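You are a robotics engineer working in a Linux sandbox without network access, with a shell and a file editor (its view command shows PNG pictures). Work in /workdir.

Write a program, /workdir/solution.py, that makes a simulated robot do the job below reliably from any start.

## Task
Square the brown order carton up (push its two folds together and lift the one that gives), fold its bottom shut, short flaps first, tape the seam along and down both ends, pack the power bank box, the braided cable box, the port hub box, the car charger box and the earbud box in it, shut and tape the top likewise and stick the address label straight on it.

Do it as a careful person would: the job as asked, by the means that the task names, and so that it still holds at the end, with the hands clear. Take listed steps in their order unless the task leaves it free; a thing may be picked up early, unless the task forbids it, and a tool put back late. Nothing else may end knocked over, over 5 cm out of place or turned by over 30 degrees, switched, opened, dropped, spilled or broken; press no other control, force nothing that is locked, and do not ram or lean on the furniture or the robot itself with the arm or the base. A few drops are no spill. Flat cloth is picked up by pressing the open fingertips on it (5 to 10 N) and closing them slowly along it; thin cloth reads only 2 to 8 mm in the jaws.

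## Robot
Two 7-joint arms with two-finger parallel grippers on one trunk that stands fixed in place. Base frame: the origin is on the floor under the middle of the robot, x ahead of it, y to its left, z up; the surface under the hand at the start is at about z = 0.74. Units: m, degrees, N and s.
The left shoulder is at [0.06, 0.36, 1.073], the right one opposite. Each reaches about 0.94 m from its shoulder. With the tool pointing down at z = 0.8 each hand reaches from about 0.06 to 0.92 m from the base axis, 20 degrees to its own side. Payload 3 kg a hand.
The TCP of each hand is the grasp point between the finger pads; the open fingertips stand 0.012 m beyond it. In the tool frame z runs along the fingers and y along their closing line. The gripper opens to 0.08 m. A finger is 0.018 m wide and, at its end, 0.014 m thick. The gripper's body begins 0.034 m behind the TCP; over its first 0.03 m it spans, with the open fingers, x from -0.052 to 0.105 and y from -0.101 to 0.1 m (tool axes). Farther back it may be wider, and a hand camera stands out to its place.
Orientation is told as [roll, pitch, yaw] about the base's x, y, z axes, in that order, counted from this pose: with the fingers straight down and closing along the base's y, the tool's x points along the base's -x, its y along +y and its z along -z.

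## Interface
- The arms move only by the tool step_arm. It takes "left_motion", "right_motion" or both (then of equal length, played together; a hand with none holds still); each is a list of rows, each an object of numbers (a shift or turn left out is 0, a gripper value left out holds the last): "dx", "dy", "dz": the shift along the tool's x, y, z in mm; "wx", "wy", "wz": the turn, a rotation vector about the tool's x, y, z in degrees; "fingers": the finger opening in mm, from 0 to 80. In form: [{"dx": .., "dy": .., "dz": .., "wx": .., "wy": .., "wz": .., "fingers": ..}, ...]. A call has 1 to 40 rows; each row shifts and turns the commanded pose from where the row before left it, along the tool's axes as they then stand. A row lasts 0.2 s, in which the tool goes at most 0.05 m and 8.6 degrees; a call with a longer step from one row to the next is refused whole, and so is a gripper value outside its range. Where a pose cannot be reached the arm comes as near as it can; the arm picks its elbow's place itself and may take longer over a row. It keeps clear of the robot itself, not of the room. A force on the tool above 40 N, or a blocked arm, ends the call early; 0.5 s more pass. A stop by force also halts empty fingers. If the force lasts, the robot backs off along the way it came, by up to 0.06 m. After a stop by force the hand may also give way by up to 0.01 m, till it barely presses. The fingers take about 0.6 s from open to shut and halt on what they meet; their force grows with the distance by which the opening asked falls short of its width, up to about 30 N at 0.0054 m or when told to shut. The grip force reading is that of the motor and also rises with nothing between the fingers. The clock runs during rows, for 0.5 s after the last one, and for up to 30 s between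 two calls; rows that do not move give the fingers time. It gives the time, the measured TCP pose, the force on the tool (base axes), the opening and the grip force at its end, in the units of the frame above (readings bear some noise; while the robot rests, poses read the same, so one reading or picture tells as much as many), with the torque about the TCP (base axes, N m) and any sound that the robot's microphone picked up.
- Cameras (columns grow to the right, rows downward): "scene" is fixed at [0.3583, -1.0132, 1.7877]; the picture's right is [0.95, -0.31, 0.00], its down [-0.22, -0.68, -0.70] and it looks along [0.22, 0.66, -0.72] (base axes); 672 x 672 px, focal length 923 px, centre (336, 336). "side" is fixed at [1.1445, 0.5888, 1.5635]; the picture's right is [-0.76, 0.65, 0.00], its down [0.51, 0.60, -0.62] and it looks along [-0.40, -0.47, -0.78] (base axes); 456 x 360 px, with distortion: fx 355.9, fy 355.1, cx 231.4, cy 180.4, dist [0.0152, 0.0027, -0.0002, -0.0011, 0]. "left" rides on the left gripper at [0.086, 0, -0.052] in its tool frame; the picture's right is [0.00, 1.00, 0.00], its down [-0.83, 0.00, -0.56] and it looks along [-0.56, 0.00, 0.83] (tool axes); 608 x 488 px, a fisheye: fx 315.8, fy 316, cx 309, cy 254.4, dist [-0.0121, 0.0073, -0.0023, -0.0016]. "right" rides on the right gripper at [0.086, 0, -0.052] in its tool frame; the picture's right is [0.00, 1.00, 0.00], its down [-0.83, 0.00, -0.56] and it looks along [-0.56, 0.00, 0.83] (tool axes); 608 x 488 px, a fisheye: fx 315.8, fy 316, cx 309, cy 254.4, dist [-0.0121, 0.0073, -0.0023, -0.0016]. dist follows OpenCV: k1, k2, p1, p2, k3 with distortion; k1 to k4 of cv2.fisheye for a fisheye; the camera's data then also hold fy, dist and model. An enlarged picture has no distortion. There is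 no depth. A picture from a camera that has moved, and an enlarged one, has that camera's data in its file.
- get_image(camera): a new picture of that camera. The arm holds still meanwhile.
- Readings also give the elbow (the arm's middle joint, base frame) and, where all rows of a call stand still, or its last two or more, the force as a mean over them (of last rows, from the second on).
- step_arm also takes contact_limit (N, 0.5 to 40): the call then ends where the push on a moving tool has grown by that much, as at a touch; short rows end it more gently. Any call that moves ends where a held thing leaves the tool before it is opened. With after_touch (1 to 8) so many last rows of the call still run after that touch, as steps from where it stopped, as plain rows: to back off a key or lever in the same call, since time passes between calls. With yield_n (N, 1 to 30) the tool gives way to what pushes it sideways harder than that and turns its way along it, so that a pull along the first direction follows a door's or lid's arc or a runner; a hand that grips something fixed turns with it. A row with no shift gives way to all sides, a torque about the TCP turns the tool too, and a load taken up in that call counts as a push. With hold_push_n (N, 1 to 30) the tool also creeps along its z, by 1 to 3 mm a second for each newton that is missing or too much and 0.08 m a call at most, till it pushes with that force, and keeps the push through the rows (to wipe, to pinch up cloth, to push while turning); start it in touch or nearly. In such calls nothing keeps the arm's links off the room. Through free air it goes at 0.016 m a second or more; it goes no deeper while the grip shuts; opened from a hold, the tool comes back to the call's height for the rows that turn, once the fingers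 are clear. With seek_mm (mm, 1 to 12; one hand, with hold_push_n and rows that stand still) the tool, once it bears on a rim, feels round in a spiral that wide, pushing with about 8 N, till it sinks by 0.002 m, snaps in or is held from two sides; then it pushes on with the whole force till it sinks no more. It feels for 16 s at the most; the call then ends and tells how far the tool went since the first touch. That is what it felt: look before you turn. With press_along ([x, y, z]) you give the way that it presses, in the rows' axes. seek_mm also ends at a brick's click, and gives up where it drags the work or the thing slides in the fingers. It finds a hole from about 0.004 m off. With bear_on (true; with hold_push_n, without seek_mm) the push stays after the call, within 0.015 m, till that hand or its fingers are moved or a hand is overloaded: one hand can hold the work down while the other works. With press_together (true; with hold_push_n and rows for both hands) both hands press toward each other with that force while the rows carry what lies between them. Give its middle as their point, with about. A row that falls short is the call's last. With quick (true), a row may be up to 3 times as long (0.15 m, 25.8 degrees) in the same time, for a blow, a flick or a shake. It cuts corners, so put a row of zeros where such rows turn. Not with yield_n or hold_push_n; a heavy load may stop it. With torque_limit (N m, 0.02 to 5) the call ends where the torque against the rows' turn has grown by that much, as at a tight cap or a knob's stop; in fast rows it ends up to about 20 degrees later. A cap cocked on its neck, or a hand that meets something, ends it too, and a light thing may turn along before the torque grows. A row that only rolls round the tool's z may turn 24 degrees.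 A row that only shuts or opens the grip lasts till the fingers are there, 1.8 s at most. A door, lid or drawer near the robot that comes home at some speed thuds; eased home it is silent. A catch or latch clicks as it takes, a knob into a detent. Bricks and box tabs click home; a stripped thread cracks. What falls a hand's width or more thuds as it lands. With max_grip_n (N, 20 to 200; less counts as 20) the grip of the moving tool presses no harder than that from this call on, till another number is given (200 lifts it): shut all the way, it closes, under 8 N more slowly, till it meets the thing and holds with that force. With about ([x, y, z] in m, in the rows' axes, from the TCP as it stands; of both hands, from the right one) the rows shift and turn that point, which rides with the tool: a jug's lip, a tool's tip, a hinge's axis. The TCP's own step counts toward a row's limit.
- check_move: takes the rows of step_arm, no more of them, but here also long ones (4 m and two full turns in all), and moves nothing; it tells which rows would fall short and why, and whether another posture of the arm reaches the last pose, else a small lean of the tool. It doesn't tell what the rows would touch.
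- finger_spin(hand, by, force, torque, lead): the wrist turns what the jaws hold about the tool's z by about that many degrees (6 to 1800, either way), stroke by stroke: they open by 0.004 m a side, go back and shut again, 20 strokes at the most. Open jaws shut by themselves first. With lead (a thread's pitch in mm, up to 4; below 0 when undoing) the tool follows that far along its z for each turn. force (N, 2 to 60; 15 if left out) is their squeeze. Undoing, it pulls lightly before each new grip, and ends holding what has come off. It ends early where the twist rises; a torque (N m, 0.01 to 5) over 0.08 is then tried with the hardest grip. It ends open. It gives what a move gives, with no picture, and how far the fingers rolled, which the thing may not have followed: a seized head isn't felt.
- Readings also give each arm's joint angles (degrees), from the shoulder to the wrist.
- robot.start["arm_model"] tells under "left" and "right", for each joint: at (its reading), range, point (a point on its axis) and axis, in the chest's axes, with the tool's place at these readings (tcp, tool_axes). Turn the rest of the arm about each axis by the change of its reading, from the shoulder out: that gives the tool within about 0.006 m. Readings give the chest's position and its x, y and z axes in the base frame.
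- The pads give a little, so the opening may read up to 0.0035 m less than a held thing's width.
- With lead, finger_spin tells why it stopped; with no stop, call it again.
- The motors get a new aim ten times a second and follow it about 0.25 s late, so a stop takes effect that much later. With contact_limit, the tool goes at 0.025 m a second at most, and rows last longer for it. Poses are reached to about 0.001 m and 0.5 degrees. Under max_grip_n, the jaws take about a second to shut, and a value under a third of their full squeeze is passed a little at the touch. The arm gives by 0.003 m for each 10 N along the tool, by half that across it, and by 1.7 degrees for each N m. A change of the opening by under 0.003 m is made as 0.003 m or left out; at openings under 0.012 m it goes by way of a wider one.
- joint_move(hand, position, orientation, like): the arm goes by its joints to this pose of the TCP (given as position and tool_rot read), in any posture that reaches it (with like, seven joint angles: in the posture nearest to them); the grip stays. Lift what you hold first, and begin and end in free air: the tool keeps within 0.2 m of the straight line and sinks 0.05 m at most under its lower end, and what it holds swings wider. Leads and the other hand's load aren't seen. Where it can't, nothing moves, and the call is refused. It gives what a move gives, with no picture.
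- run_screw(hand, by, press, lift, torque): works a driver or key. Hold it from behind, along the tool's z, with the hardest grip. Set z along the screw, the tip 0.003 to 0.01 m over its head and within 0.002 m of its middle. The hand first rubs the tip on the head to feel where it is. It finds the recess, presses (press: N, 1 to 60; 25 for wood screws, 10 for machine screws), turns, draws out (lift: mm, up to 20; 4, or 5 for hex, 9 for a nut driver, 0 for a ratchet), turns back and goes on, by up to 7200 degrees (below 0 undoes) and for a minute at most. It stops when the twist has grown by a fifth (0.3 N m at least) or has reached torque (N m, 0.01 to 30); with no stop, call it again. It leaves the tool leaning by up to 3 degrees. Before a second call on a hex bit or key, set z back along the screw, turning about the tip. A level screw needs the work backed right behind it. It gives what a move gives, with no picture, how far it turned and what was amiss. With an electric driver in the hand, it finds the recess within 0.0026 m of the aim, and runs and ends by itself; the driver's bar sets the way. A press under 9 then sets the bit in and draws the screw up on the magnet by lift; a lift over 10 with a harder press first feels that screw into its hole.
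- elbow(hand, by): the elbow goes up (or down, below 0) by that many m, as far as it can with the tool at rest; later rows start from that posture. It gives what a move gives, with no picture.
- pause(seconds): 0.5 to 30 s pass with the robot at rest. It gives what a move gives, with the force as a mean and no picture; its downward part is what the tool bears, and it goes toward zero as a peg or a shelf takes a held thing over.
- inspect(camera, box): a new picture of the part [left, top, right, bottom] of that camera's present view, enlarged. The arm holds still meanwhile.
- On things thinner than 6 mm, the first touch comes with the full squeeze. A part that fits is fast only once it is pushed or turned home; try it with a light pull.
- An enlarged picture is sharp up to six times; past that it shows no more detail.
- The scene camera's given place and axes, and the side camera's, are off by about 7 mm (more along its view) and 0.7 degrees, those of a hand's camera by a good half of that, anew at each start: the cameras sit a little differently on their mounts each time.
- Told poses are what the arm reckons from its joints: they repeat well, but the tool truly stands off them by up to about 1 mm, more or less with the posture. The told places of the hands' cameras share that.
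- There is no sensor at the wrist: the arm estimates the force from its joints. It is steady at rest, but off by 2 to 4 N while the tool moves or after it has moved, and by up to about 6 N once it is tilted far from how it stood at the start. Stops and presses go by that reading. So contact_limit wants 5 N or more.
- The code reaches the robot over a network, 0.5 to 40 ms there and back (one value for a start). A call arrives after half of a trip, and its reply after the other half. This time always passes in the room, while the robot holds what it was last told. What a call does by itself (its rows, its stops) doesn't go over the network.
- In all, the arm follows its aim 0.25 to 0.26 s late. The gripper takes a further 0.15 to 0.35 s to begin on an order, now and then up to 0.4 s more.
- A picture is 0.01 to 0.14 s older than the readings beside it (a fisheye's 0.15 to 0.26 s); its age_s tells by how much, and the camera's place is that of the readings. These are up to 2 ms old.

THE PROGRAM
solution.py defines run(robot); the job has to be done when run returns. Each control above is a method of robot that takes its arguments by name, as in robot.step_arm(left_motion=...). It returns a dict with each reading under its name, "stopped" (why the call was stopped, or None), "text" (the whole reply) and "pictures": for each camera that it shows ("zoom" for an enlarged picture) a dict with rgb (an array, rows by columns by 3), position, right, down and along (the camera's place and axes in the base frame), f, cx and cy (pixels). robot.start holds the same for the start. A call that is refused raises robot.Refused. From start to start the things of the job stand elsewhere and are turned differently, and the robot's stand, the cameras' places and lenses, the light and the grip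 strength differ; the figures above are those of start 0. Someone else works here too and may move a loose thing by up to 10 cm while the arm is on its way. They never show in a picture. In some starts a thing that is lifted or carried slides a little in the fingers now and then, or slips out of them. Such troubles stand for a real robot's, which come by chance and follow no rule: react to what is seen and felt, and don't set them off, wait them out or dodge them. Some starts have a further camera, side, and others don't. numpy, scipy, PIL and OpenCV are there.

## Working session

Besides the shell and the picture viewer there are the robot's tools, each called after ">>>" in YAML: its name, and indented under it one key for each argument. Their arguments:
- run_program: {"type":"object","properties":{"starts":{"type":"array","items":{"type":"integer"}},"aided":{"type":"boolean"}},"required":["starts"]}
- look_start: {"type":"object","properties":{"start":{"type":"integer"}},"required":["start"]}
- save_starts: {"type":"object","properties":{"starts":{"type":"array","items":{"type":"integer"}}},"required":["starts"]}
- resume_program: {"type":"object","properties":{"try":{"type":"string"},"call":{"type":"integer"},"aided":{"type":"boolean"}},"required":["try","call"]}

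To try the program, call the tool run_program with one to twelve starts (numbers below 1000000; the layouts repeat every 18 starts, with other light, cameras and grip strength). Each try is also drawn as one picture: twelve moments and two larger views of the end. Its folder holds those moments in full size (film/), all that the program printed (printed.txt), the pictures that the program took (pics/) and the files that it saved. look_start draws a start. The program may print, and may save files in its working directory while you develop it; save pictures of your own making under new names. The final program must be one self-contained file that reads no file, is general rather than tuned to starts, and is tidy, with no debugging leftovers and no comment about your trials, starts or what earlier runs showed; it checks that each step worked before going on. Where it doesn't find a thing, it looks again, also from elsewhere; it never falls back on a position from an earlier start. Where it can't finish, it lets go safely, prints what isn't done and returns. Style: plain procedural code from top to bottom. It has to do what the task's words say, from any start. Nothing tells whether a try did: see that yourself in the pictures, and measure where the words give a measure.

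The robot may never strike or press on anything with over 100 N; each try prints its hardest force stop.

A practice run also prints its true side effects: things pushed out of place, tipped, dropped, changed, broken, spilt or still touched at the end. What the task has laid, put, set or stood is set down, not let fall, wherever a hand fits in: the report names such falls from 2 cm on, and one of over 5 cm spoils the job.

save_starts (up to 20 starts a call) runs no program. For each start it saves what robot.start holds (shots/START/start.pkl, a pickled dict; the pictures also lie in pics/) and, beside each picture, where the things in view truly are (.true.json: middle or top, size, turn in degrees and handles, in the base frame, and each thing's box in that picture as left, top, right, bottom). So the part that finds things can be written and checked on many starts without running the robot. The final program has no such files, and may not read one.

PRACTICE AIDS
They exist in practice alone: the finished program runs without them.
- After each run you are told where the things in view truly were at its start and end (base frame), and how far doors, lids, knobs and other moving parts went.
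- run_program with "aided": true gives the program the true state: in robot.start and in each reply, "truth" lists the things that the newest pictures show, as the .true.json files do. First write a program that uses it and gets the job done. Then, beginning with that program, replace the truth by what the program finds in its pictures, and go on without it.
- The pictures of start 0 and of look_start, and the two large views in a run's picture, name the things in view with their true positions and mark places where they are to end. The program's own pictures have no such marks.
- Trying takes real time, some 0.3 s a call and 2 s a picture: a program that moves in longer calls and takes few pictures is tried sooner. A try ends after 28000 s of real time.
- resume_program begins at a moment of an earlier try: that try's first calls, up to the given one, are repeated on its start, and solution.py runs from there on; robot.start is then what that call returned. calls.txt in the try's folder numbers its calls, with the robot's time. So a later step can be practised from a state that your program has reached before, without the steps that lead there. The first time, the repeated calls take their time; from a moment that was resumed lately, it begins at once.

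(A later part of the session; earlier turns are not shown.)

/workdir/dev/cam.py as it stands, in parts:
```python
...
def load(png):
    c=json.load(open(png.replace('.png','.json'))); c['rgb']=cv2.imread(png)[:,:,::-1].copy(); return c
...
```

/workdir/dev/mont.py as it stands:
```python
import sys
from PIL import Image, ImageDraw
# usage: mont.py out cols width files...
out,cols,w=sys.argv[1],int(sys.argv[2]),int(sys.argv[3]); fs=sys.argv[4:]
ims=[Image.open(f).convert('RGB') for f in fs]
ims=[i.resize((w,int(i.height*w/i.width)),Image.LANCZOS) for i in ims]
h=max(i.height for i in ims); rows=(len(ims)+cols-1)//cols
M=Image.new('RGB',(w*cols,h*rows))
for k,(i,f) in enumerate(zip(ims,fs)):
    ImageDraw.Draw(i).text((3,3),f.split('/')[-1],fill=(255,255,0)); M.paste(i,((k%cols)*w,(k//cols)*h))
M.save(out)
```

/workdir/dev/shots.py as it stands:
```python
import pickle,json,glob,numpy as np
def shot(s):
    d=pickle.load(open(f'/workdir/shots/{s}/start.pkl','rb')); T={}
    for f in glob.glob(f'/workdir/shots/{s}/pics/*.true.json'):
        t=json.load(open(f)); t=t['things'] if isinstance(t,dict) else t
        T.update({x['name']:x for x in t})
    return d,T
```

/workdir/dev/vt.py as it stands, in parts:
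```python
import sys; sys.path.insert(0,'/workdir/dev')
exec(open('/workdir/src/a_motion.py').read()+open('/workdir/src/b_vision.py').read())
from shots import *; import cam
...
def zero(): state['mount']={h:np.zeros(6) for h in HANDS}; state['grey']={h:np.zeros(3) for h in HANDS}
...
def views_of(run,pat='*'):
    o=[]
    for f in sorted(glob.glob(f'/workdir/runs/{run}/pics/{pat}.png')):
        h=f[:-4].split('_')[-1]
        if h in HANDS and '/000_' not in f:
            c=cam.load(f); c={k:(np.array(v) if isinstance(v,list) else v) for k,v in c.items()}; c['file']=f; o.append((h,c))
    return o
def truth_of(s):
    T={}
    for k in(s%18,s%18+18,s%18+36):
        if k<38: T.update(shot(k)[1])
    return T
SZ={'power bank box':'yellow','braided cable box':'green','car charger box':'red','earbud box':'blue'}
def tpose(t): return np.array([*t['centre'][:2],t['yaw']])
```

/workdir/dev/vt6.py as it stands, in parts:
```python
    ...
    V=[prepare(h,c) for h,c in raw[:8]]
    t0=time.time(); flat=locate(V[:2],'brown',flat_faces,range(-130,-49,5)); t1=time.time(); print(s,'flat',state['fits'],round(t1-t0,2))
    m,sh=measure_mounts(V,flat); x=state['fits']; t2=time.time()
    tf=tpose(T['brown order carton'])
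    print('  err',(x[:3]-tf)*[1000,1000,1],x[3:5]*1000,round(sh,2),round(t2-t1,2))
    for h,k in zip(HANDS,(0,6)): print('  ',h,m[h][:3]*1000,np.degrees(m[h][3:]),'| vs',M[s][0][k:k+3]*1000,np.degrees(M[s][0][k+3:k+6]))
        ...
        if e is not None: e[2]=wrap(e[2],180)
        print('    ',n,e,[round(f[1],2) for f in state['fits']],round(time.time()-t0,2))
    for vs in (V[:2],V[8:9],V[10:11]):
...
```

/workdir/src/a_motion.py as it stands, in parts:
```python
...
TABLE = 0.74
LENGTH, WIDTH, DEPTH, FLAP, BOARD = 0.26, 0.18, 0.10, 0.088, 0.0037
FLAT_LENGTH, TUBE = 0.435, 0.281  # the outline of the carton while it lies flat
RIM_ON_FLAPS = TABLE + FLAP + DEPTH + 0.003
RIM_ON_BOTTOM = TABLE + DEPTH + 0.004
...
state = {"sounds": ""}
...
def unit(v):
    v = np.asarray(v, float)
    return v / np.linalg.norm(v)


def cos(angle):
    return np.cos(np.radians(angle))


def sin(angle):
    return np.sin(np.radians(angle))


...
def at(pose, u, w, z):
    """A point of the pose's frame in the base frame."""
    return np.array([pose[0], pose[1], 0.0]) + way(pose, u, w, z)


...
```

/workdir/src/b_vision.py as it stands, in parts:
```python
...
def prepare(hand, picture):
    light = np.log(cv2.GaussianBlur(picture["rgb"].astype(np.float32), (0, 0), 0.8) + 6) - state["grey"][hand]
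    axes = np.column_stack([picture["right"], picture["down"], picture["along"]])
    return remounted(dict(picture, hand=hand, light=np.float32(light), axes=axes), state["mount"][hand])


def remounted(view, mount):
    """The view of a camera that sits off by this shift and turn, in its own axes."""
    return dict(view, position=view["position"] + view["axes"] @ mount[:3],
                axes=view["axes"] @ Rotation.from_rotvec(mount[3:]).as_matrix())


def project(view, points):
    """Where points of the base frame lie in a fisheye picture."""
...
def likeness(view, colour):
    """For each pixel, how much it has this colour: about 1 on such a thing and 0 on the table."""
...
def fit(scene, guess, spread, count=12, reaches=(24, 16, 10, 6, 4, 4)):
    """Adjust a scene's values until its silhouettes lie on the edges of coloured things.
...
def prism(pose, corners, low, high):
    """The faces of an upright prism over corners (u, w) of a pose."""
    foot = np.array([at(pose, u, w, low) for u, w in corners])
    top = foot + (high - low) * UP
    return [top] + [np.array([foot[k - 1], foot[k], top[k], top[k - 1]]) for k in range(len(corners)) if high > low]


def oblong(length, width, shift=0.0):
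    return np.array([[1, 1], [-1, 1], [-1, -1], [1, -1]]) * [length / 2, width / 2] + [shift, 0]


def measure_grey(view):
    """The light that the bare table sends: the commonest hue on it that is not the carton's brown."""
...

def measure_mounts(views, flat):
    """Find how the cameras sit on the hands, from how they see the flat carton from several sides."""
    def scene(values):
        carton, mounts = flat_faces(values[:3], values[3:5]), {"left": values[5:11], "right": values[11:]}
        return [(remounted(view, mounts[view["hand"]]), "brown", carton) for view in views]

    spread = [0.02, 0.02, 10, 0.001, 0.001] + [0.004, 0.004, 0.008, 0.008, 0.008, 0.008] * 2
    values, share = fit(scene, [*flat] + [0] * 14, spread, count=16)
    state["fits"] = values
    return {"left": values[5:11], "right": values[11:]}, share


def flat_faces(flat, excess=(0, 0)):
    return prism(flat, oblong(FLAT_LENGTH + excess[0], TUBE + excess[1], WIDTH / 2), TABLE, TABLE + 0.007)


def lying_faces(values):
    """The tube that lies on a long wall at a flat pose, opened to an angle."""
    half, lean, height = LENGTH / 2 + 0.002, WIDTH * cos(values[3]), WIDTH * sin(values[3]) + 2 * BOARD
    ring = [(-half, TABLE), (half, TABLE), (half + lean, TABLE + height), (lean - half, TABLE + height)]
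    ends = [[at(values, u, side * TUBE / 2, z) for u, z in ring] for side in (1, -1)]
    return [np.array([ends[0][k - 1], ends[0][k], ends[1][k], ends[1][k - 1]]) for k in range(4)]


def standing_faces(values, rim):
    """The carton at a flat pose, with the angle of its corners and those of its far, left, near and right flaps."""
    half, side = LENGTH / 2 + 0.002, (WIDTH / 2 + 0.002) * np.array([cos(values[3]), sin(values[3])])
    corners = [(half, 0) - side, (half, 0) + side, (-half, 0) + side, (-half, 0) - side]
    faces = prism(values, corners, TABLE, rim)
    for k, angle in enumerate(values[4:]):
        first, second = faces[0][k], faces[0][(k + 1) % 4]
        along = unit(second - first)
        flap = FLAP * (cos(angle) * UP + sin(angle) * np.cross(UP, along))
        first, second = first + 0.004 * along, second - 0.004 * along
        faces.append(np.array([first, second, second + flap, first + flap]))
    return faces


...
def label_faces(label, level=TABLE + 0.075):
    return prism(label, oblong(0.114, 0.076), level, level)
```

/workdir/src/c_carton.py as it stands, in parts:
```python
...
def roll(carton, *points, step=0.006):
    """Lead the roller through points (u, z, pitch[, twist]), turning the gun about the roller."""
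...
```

View /workdir/v/a.png

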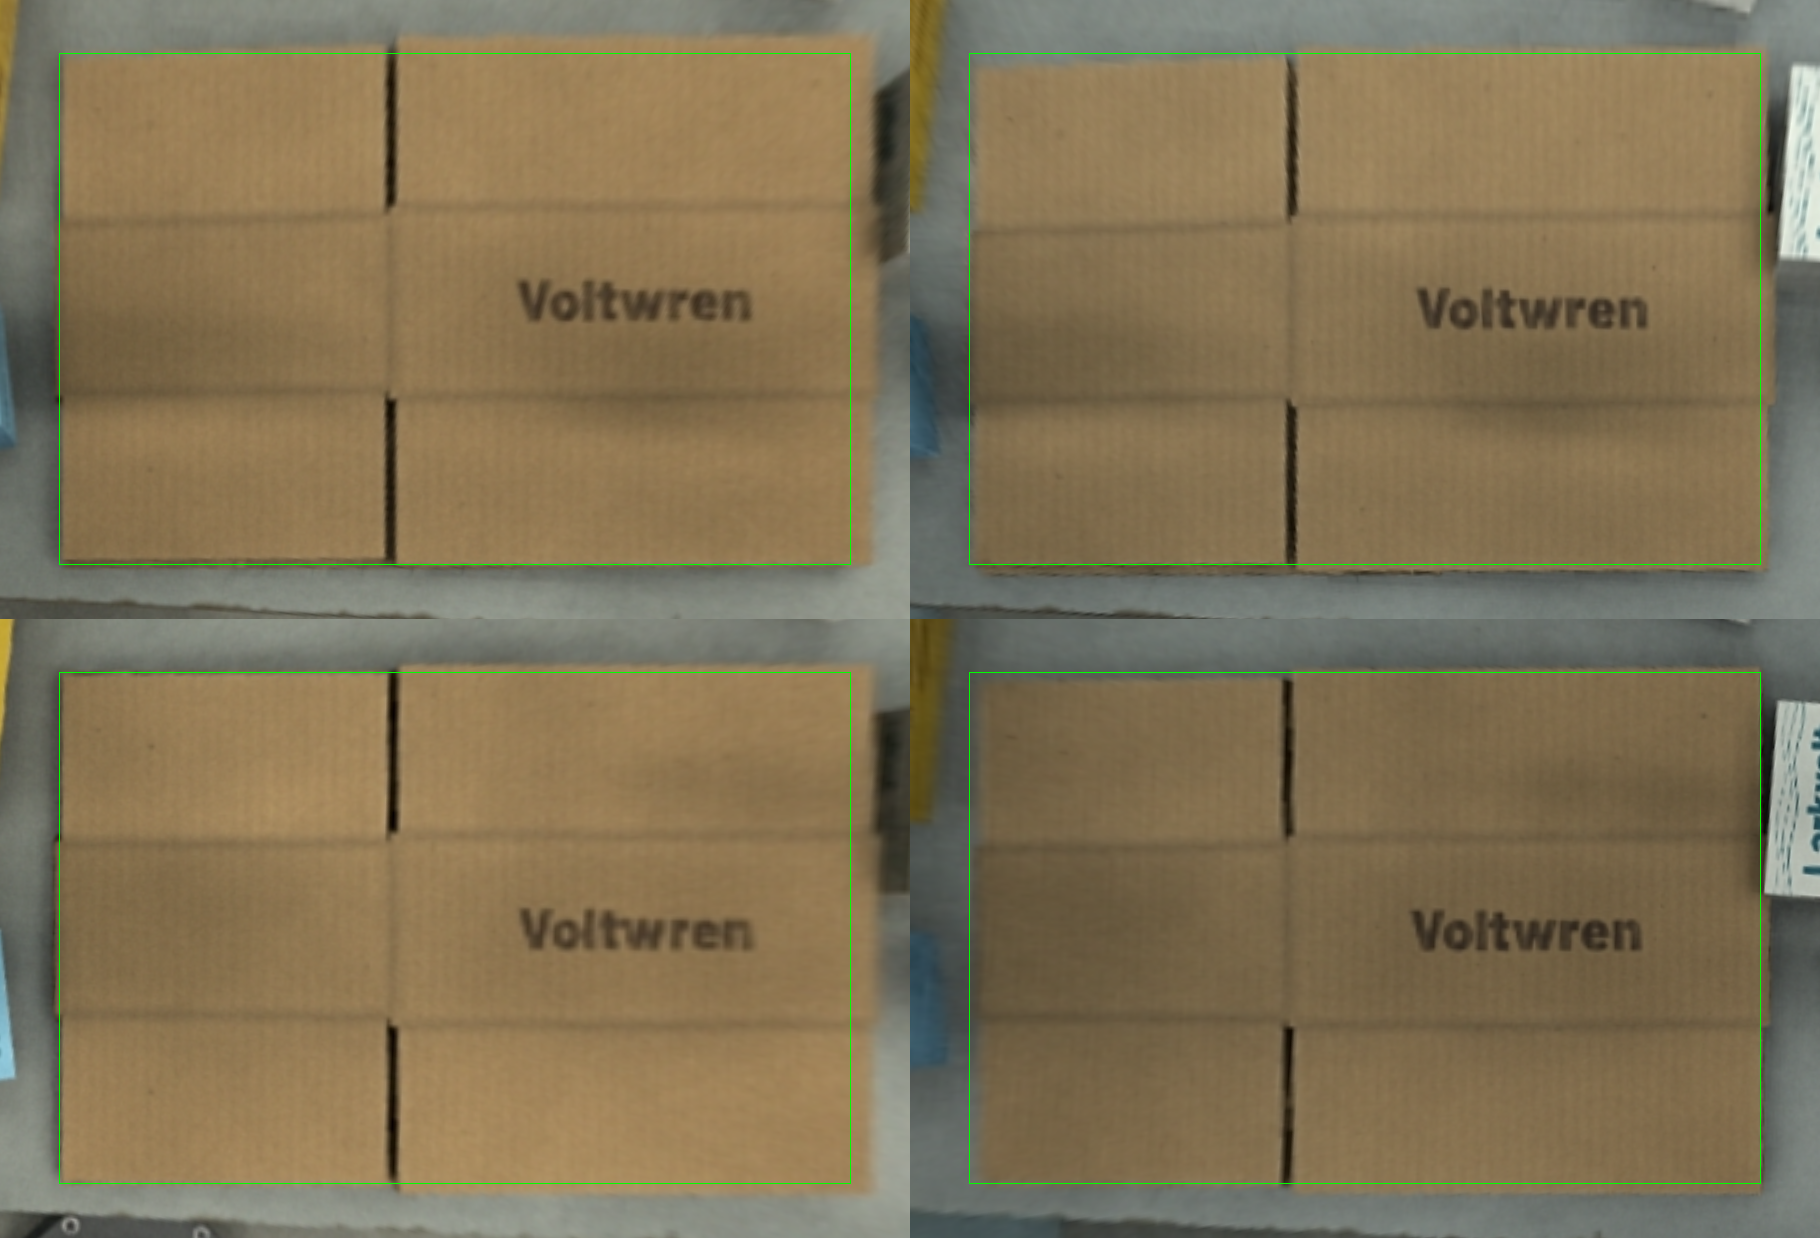

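```bash
cd /workdir && python3 - <<'EOF'
s=open('src/b_vision.py').read()
a=s.index('def measure_mounts'); b=s.index('def standing_faces')
s=s[:a]+'''def measure_mounts(views, flat):
    """Find how the cameras sit on the hands, from how they see the flat carton from several sides."""
    def scene(values):
        carton, mounts = lying_faces(values[:4]), {"left": values[4:10], "right": values[10:]}
        return [(remounted(view, mounts[view["hand"]]), "brown", carton) for view in views]

    spread = [0.02, 0.02, 10, 3] + [0.004, 0.004, 0.008, 0.008, 0.008, 0.008] * 2
    values, share = fit(scene, [*flat] + [0] * 12, spread, count=12)
    state["fits"] = values
    return {"left": values[4:10], "right": values[10:]}, share


def lying_faces(values, g=(0.276, 0.003, BOARD, BOARD, BOARD)):
    """The tube that lies on a long wall at a flat pose, opened to an angle."""
    long, short = np.array([LENGTH / 2, 0]), WIDTH * np.array([cos(values[3]), sin(values[3])])
    ring, faces = np.array([-long, long, long + short, short - long]) + [0, TABLE + g[3]], []
    for first, second in zip(ring, np.roll(ring, -1, 0)):
        along = unit(second - first)
        ends = np.array([first + g[1] * along, second - g[1] * along]) + g[2] * np.array([along[1], -along[0]])
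        faces.append(np.array([at(values, ends[k, 0], side * g[0] / 2, ends[k, 1])
                               for k, side in ((0, 1), (1, 1), (1, -1), (0, -1))]))
    return faces


'''+s[b:]
open('src/b_vision.py','w').write(s)
s=open('src/a_motion.py').read()
s=s.replace("FLAT_LENGTH, TUBE = 0.435, 0.281  # the outline of the carton while it lies flat\n","")
open('src/a_motion.py','w').write(s)
EOF
cat > dev/vt4.py <<'EOF'
exec(open('/workdir/dev/vt.py').read())
np.set_printoptions(precision=2); import pickle
out={}
for s in range(18): print(s,[(n[19:],t['now']) for n,t in truth_of(s).items() if 'now' in t][:20])
for s in(0,3,6,10):
    T=truth_of(s); raw=views_of(f'082_start{s}'); zero()
    for h,c in raw[:2]: state['grey'][h]=measure_grey(prepare(h,c))
    V=[prepare(h,c) for h,c in raw]
    def scene(x):
        S=[]; C=lying_faces([*(tpose(T['brown order carton'])+x[12:15]),3+x[15]],np.array((0.276, 0.003, BOARD, BOARD, BOARD))+x[16:21])
        B={c:prism(tpose(T[n]),oblong(*T[n]['size'][:2]),TABLE,TABLE+T[n]['size'][2]) for n,c in SZ.items()}
        Lb=label_faces(tpose(T['address label'])+[0,0,90])
        for v in V:
            t=remounted(v,x[:6] if v['hand']=='left' else x[6:12]); S.append((t,'brown',C))
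            if v['hand']=='left': S+=[(t,c,f) for c,f in B.items()]
            else: S.append((t,'white',Lb))
        return S
    x,sh=fit(scene,np.zeros(21),[.01,.01,.02,.02,.02,.02]*2+[.004,.004,1,3,.01,.003,.0001,.0001,.0001],count=8,reaches=(16,8,4,3))
    print(s,round(sh,2),x[:3]*1000,np.degrees(x[3:6]),x[6:9]*1000,np.degrees(x[9:12]),x[12:16]*[1000,1000,1,1],x[16:]*1000); out[s]=(x,dict(state['grey']))
pickle.dump(out,open('/workdir/dev/mounts.pkl','wb'))
EOF
python3 dev/vt4.py
```

```text
0 [('back wall', 178.0), ('back bottom flap', 0.0), ('right bottom flap', -0.0), ('right wall', 2.0), ('left bottom flap', 0.0), ('right top flap', -0.0), ('back top flap', 0.0), ('front bottom flap', 0.0), ('left wall', 2.0), ('left top flap', 0.0)]
1 [('back wall', 178.0), ('back bottom flap', 0.0), ('right wall', 2.0), ('right bottom flap', -0.0), ('back top flap', 0.0), ('right top flap', -0.0), ('left bottom flap', 0.0), ('front bottom flap', 0.0), ('left wall', 2.0)]
2 [('back bottom flap', 0.0), ('right bottom flap', -0.0), ('back wall', 178.0), ('right wall', 2.0), ('front bottom flap', 0.0), ('left bottom flap', 0.0)]
3 [('back bottom flap', 0.0), ('left bottom flap', 0.0), ('back wall', 178.0), ('left wall', 2.0), ('front bottom flap', 0.0), ('left top flap', 0.0), ('back top flap', 0.0), ('right bottom flap', -0.0)]
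4 [('back wall', 178.0), ('back bottom flap', 0.0), ('back top flap', 0.0), ('left bottom flap', 0.0), ('front bottom flap', 0.0), ('front top flap', 0.0), ('left wall', 2.0)]
5 [('left bottom flap', 0.0), ('left wall', 2.0), ('front bottom flap', 0.0), ('left top flap', 0.0)]
6 [('back bottom flap', 0.0), ('right bottom flap', -0.0), ('back wall', 178.0), ('right wall', 2.0), ('left bottom flap', 0.0), ('back top flap', 0.0), ('right top flap', -0.0), ('left wall', 2.0)]
7 [('back bottom flap', 0.0), ('left bottom flap', 0.0), ('left wall', 2.0), ('back wall', 178.0), ('front bottom flap', 0.0), ('left top flap', 0.0), ('back top flap', 0.0)]
8 [('left bottom flap', 0.0), ('back bottom flap', 0.0), ('left wall', 2.0), ('front bottom flap', 0.0), ('back wall', 178.0), ('left top flap', 0.0), ('right wall', 2.0), ('right bottom flap', -0.0), ('back top flap', 0.0)]
9 [('left bottom flap', 0.0), ('left wall', 2.0), ('front bottom flap', 0.0), ('left top flap', 0.0), ('front top flap', 0.0)]
10 [('right bottom flap', -0.0), ('back bottom flap', 0.0), ('right wall', 2.0), ('back wall', 178.0), ('left bottom flap', 0.0), ('front bottom flap', 0.0), ('right top flap', -0.0), ('left wall', 2.0), ('back top flap', 0.0)]
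11 [('left bottom flap', 0.0), ('back bottom flap', 0.0), ('right bottom flap', -0.0), ('front bottom flap', 0.0), ('back wall', 178.0), ('left wall', 2.0), ('back top flap', 0.0)]
12 [('right bottom flap', -0.0), ('back bottom flap', 0.0), ('right wall', 2.0), ('left bottom flap', 0.0), ('back wall', 178.0), ('left wall', 2.0), ('front bottom flap', 0.0), ('left top flap', 0.0)]
13 [('right bottom flap', -0.0), ('back bottom flap', 0.0), ('left bottom flap', 0.0), ('right wall', 2.0), ('back wall', 178.0), ('left wall', 2.0), ('front bottom flap', 0.0)]
14 [('back bottom flap', 0.0), ('right bottom flap', -0.0), ('back wall', 178.0), ('right wall', 2.0), ('back top flap', 0.0), ('right top flap', -0.0), ('left bottom flap', 0.0), ('front bottom flap', 0.0), ('left wall', 2.0), ('left top flap', 0.0)]
15 [('back bottom flap', 0.0), ('right bottom flap', -0.0), ('back wall', 178.0), ('right wall', 2.0), ('front bottom flap', 0.0), ('left bottom flap', 0.0), ('back top flap', 0.0), ('right top flap', -0.0)]
16 [('back bottom flap', 0.0), ('right bottom flap', -0.0), ('back wall', 178.0), ('right wall', 2.0), ('back top flap', 0.0), ('right top flap', -0.0), ('front bottom flap', 0.0), ('left bottom flap', 0.0)]
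17 [('back bottom flap', 0.0), ('back wall', 178.0), ('back top flap', 0.0), ('left bottom flap', 0.0), ('front bottom flap', 0.0), ('left wall', 2.0)]
0 0.95 [  0.73   6.16 -10.78] [-0.23  0.16 -0.14] [-1.22  4.42  9.37] [-0.18 -0.24 -0.12] [ 0.06 -0.7  -0.1  -0.44] [ 7.1  -1.73 -4.3   0.01  0.  ]
3 0.92 [-2.56 -0.59 -8.28] [ 0.47 -0.04 -0.42] [-1.23 -1.49 -4.59] [0.36 0.72 0.13] [-0.47 -1.84 -0.22  0.21] [ 6.05 -2.26 -4.45 -0.02  0.  ]
6 0.96 [0.79 1.67 8.33] [-0.08  0.4   0.19] [1.12 2.55 5.44] [ 0.48 -0.13 -0.54] [-0.09 -1.09 -0.25 -0.53] [ 6.49 -2.7  -3.91 -2.23  0.  ]
10 0.95 [ 0.83  0.4  -1.42] [-0.07 -0.47 -0.32] [0.01 1.35 5.51] [-0.39  0.63 -0.25] [-0.68 -2.52  0.36  0.14] [ 7.55 -3.21 -3.1  -2.88  0.  ]
```

```bash
cd /workdir && python3 - <<'EOF'
exec(open('/workdir/dev/vt.py').read())
T=truth_of(0)
for n,t in T.items(): print({k:v for k,v in t.items() if k!='box'})
EOF
```

```text
{'name': 'brown order carton', 'centre': [0.676, 0.099, 0.742], 'size': [0.26, 0.101, 0.004], 'yaw': -82.0, 'tilt': 0, 'foot_top_z': [0.74, 0.743]}
{'name': 'power bank box', 'centre': [0.847, 0.296, 0.758], 'size': [0.135, 0.058, 0.036], 'yaw': -2.0, 'tilt': 0, 'foot_top_z': [0.74, 0.776]}
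{'name': 'brown order carton inside', 'top': [0.632, 0.093, 0.833], 'size': [0.248, 0.168], 'yaw': -82.0}
{'name': 'braided cable box', 'centre': [0.845, 0.41, 0.753], 'size': [0.14, 0.05, 0.026], 'yaw': -23.0, 'tilt': 0, 'foot_top_z': [0.74, 0.766]}
{'name': 'port hub box', 'centre': [0.827, -0.249, 0.754], 'size': [0.1, 0.052, 0.028], 'yaw': -11.0, 'tilt': 0, 'foot_top_z': [0.74, 0.768]}
{'name': 'car charger box', 'centre': [0.639, 0.381, 0.758], 'size': [0.088, 0.045, 0.036], 'yaw': -18.0, 'tilt': 0, 'foot_top_z': [0.74, 0.776]}
{'name': 'earbud box', 'centre': [0.653, 0.289, 0.759], 'size': [0.075, 0.056, 0.038], 'yaw': 13.0, 'tilt': 0, 'foot_top_z': [0.74, 0.778]}
{'name': 'address label', 'centre': [0.817, -0.425, 0.815], 'size': [0.076, 0.114, 0.0], 'yaw': -60.0, 'tilt': 0, 'foot_top_z': [0.814, 0.816]}
{'name': 'brown order carton back wall', 'centre': [0.7, -0.08, 0.752], 'moves': 'turns', 'axis': [-0.99, -0.13, 0.0], 'pivot': [0.718, -0.208, 0.75], 'now': 178.0, 'shut_open': [90.0, 0.0]}
{'name': 'brown order carton back bottom flap', 'centre': [0.605, -0.092, 0.752], 'handles': [[0.574, -0.139, 0.752]], 'moves': 'turns', 'axis': [0.13, -0.99, 0.0], 'pivot': [0.65, -0.086, 0.752], 'now': 0.0, 'shut_open': [90.0, 0.0]}
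{'name': 'brown order carton right bottom flap', 'centre': [0.614, -0.132, 0.745], 'handles': [[0.573, -0.108, 0.744]], 'moves': 'turns', 'axis': [-0.13, 0.99, -0.03], 'pivot': [0.66, -0.126, 0.745], 'now': -0.0, 'shut_open': [90.0, 0.0]}
{'name': 'brown order carton right wall', 'centre': [0.706, -0.12, 0.745], 'moves': 'turns', 'axis': [-0.99, -0.13, 0.0], 'pivot': [0.694, -0.03, 0.743], 'now': 2.0, 'shut_open': [90.0, 0.0]}
{'name': 'brown order carton left bottom flap', 'centre': [0.579, 0.126, 0.749], 'handles': [[0.546, 0.092, 0.75]], 'moves': 'turns', 'axis': [0.13, -0.99, 0.03], 'pivot': [0.625, 0.132, 0.749], 'now': 0.0, 'shut_open': [90.0, 0.0]}
{'name': 'brown order carton right top flap', 'centre': [0.797, -0.107, 0.745], 'handles': [[0.834, -0.102, 0.745]], 'moves': 'turns', 'axis': [0.13, -0.99, 0.03], 'pivot': [0.752, -0.113, 0.745], 'now': -0.0, 'shut_open': [90.0, 0.0]}
{'name': 'brown order carton back top flap', 'centre': [0.796, -0.067, 0.752], 'handles': [[0.833, -0.062, 0.752]], 'moves': 'turns', 'axis': [-0.13, 0.99, 0.0], 'pivot': [0.751, -0.073, 0.752], 'now': 0.0, 'shut_open': [90.0, 0.0]}
{'name': 'brown order carton front bottom flap', 'centre': [0.581, 0.086, 0.742], 'handles': [[0.538, 0.123, 0.742]], 'moves': 'turns', 'axis': [-0.13, 0.99, 0.0], 'pivot': [0.626, 0.092, 0.742], 'now': 0.0, 'shut_open': [90.0, 0.0]}
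{'name': 'brown order carton left wall', 'centre': [0.671, 0.138, 0.749], 'moves': 'turns', 'axis': [-0.99, -0.13, 0.0], 'pivot': [0.683, 0.049, 0.75], 'now': 2.0, 'shut_open': [90.0, 0.0]}
{'name': 'red tape gun', 'centre': [0.619, -0.4, 0.769], 'size': [0.307, 0.125, 0.058], 'yaw': 93.0, 'tilt': 0, 'foot_top_z': [0.74, 0.798], 'handles': [[0.642, -0.493, 0.769]]}
{'name': 'brown order carton left top flap', 'centre': [0.763, 0.151, 0.749], 'handles': [[0.799, 0.156, 0.749]], 'moves': 'turns', 'axis': [-0.13, 0.99, -0.03], 'pivot': [0.717, 0.145, 0.749], 'now': 0.0, 'shut_open': [90.0, 0.0]}
```

```bash
cd /workdir && python3 - <<'EOF'
s=open('src/b_vision.py').read()
a=s.index('def lying_faces'); b=s.index('def standing_faces')
s=s[:a]+'''def lying_faces(values, g=(0.281, 0.275, 0.001)):
    """The tube that lies on a long wall at a flat pose, opened to an angle: the two sides of each wall."""
    long, short = np.array([LENGTH / 2, 0]), WIDTH * np.array([cos(values[3]), sin(values[3])])
    ring, faces = np.array([-long, long, long + short, short - long]) + [0, TABLE + BOARD], []
    for first, second, height in zip(ring, np.roll(ring, -1, 0), (g[0], g[1]) * 2):
        along = unit(second - first)
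        for out in (0, BOARD):
            ends = np.array([first + g[2] * along, second - g[2] * along]) + out * np.array([along[1], -along[0]])
            faces.append(np.array([at(values, ends[k, 0], side * height / 2, ends[k, 1])
                                   for k, side in ((0, 1), (1, 1), (1, -1), (0, -1))]))
    return faces


'''+s[b:]
open('src/b_vision.py','w').write(s)
s=open('dev/vt4.py').read()
s=s.replace("3+x[15]],np.array((0.276, 0.003, BOARD, BOARD, BOARD))+x[16:21]","2+x[15]],np.array((0.281, 0.275, .001))+x[16:19]").replace("np.zeros(21)","np.zeros(19)").replace("3,.01,.003,.0001,.0001,.0001]","3,.01,.01,.003]").replace("for s in range(18): print","#")
open('dev/vt4.py','w').write(s)
EOF
python3 dev/vt4.py
```

```text
0 0.95 [  0.43   6.41 -10.61] [-0.2   0.2  -0.12] [-1.52  3.71  9.26] [-0.35 -0.18 -0.14] [ 0.02 -0.12 -0.13 -0.09] [2.28 6.07 1.08]
3 0.92 [-2.69 -0.62 -8.19] [ 0.48 -0.03 -0.4 ] [-0.89 -2.14 -5.4 ] [0.22 0.69 0.18] [-0.38 -1.68 -0.27  0.55] [1.51 3.78 0.03]
6 0.96 [0.53 1.53 8.35] [-0.12  0.45  0.19] [0.59 1.64 5.3 ] [ 0.24 -0.05 -0.43] [-0.05 -0.43 -0.29 -0.24] [1.29 2.3  0.24]
10 0.94 [ 0.9   0.26 -1.43] [-0.1  -0.48 -0.33] [-0.18 -0.03  4.76] [-0.7   0.68 -0.22] [-0.69 -1.77  0.35  0.13] [ 2.92  2.55 -0.15]
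```

```bash
cd /workdir && python3 - <<'EOF'
s=open('src/b_vision.py').read()
a=s.index('def lying_faces'); b=s.index('def standing_faces')
s=s[:a]+'''def lying_faces(values):
    """The tube that lies on a long wall at a flat pose, opened to an angle: the two sides of each wall."""
    long, short = np.array([LENGTH / 2, 0]), WIDTH * np.array([cos(values[3]), sin(values[3])])
    ring, faces = np.array([-long, long, long + short, short - long]) + [0, TABLE + BOARD], []
    for first, second, half in zip(ring, np.roll(ring, -1, 0), (0.1415, 0.139) * 2):
        along = unit(second - first)
        for out in (0, BOARD):
            ends = np.array([first + 0.0013 * along, second - 0.0013 * along]) + out * np.array([along[1], -along[0]])
            faces.append(np.array([at(values, ends[k, 0], side * half, ends[k, 1])
                                   for k, side in ((0, 1), (1, 1), (1, -1), (0, -1))]))
    return faces


def flat_faces(flat):
    return lying_faces([*flat, 2.0])


'''+s[b:]
s=s.replace("spread = [0.02, 0.02, 10, 3] +","spread = [0.02, 0.02, 10, 0.5] +").replace("[*flat] + [0] * 12","[*flat, 2.0] + [0] * 12")
open('src/b_vision.py','w').write(s)
s=open('dev/vt6.py').read()
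s=s.replace("x[3:5]*1000","x[3]").replace("[round(f[1],2) for","[round(float(f[1]),2) for").replace("print(s,'flat',state['fits'],round(t1-t0,2))","print(s,'flat',[round(float(f[1]),2) for f in state['fits']],round(t1-t0,2))")
open('dev/vt6.py','w').write(s)
EOF
python3 dev/vt6.py
```

```text
0 flat [0.67, 0.66, 0.66, 0.64] 0.68
  err [ 0.13 -0.42  0.11] 1.6590562248788285 0.93 1.23
   left [ 0.32  6.66 -8.92] [-0.1   0.35 -0.38] | vs [  0.43   6.41 -10.61] [-0.2   0.2  -0.12]
   right [-1.21  5.   10.01] [-0.19 -0.21 -0.31] | vs [-1.52  3.71  9.26] [-0.35 -0.18 -0.14]
     power bank box [-1.1   0.68  0.18] [1.0, 0.42, 0.41] 0.27
     braided cable box [-0.58  1.52  0.64] [0.93, 0.31, 0.24] 0.29
     car charger box [-0.98 -1.25  1.13] [0.84, 0.3] 0.22
     earbud box [-0.57 -1.11 -2.07] [0.96] 0.15
     port hub box None [0.58, 0.59, 0.23, 0.41] 0.51
     label [2.32 4.08 0.07] [1.0, 0.36, 0.29, 0.27]
     label [-0.46  1.59 -0.08] [1.0, 0.48, 0.48, 0.33]
     label [ 0.04  1.11 -0.18] [1.0, 0.43, 0.36, 0.6]
3 flat [0.83, 0.79, 0.81, 0.8] 0.69
  err [ 0.37 -2.01 -0.79] 2.0975373935407826 0.93 1.03
   left [-1.23  1.13 -5.75] [ 0.73 -0.31  0.24] | vs [-2.69 -0.62 -8.19] [ 0.48 -0.03 -0.4 ]
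   right [ 3.45 -3.44 -6.5 ] [0.14 0.19 0.51] | vs [-0.89 -2.14 -5.4 ] [0.22 0.69 0.18]
     power bank box [ 3.26 -3.26 -1.66] [1.0, 0.41, 0.4] 0.28
     braided cable box [ 4.98 -2.98 -0.61] [0.99, 0.99, 0.38] 0.28
     car charger box [ 3.65 -2.73  1.89] [0.96, 0.3] 0.22
     earbud box [ 2.53 -1.86 -1.83] [0.98] 0.16
     port hub box [-2.38 -2.98  1.26] [0.69, 0.57, 0.4, 0.62] 0.48
     label [-4.87 -2.61 -0.2 ] [1.0, 0.43, 0.38, 0.38]
     label [-2.5  -3.13 -0.34] [1.0, 0.42, 0.46, 0.21]
     label [-2.61 -2.32 -0.28] [1.0, 0.3, 0.44, 0.58]
6 flat [0.71, 0.66, 0.69, 0.68] 0.69
  err [-0.02 -0.55 -0.01] 2.004109979661934 0.91 0.96
   left [-0.31  1.14  7.68] [-0.23  0.69 -0.22] | vs [0.53 1.53 8.35] [-0.12  0.45  0.19]
   right [0.11 1.18 3.37] [ 0.13  0.01 -0.64] | vs [0.59 1.64 5.3 ] [ 0.24 -0.05 -0.43]
     power bank box [-0.94  1.33  0.42] [0.99, 0.44, 0.46] 0.29
     braided cable box [-1.86  1.52  0.11] [0.99, 0.95, 0.99] 0.3
     car charger box [-1.95  0.51  1.08] [0.91, 0.51] 0.23
     earbud box [-1.06 -0.81 -0.95] [0.98] 0.16
     port hub box [2.56 0.03 1.31] [0.77, 0.61, 0.45, 0.42] 0.5
     label [3.27 0.55 1.23] [1.0, 0.33, 0.35, 0.24]
     label [ 1.03 -0.45  0.94] [1.0, 0.23, 0.44, 0.33]
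     label [ 1.36 -1.    1.07] [1.0, 0.36, 0.19, 0.35]
10 flat [0.78, 0.78, 0.54, 0.81] 0.61
  err [-0.49 -1.74  0.44] 2.3147148236937714 0.9 0.96
   left [-0.38 -0.31 -0.33] [-0.21 -0.26 -0.47] | vs [ 0.9   0.26 -1.43] [-0.1  -0.48 -0.33]
   right [ 0.24 -0.81  4.72] [-0.83  0.61 -0.19] | vs [-0.18 -0.03  4.76] [-0.7   0.68 -0.22]
     power bank box [-0.28  0.23 -0.4 ] [0.98, 0.41, 0.36, 0.4] 0.36
     braided cable box [-1.18 -0.02  0.04] [0.92, 0.93, 0.92, 0.43] 0.36
     car charger box [-0.98 -1.36 -0.74] [0.37, 0.96, 0.44] 0.28
     earbud box [-0.95 -0.63 -0.09] [0.98] 0.16
     port hub box [ -50.7  -419.57  -14.13] [0.57, 0.52, 0.38, 0.74] 0.48
     label [0.17 0.23 0.18] [1.0, 0.67, 0.7, 0.25]
     label [-0.84 -2.13 -0.24] [1.0, 0.49, 0.4, 0.44]
     label [-0.38 -2.24 -0.15] [1.0, 0.36, 0.41, 0.48]
```

```bash
cd /workdir && cat > dev/vt8.py <<'EOF'
exec(open('/workdir/dev/vt.py').read())
np.set_printoptions(precision=2); import pickle,time
rows=[]
for s in(0,3,6,10):
    T=truth_of(s); raw=views_of(f'082_start{s}'); state['mount'],state['grey']=pickle.load(open(f'dev/m{s}.pkl','rb'))
    V=[prepare(h,c) for h,c in raw]; ims=[]
    t=T['port hub box']
    for v in (V[1],V[3],V[5],V[7]):
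        p=project(v,np.array(t['centre'])).astype(int); 
        a=np.pad(v['rgb'][:,:,::-1],((80,80),(80,80),(0,0)))[p[1]:p[1]+160,p[0]:p[0]+160]
        b=np.pad(np.uint8(np.clip(likeness(v,'white')*100+80,0,255)),80)[p[1]:p[1]+160,p[0]:p[0]+160]
        ims+=[a,np.dstack([b]*3)]
    rows.append(np.hstack(ims))
cv2.imwrite('v/a.png',cv2.resize(np.vstack(rows),None,fx=1.4,fy=1.4,interpolation=cv2.INTER_CUBIC))
EOF
python3 dev/vt8.py; python3 dev/mont.py v/b.png 4 456 runs/082_start{0,10}/pics/00{3_left,4_right}.png runs/082_start{3,6}/pics/00{3_left,4_right}.png
```

```text
(no output)
```

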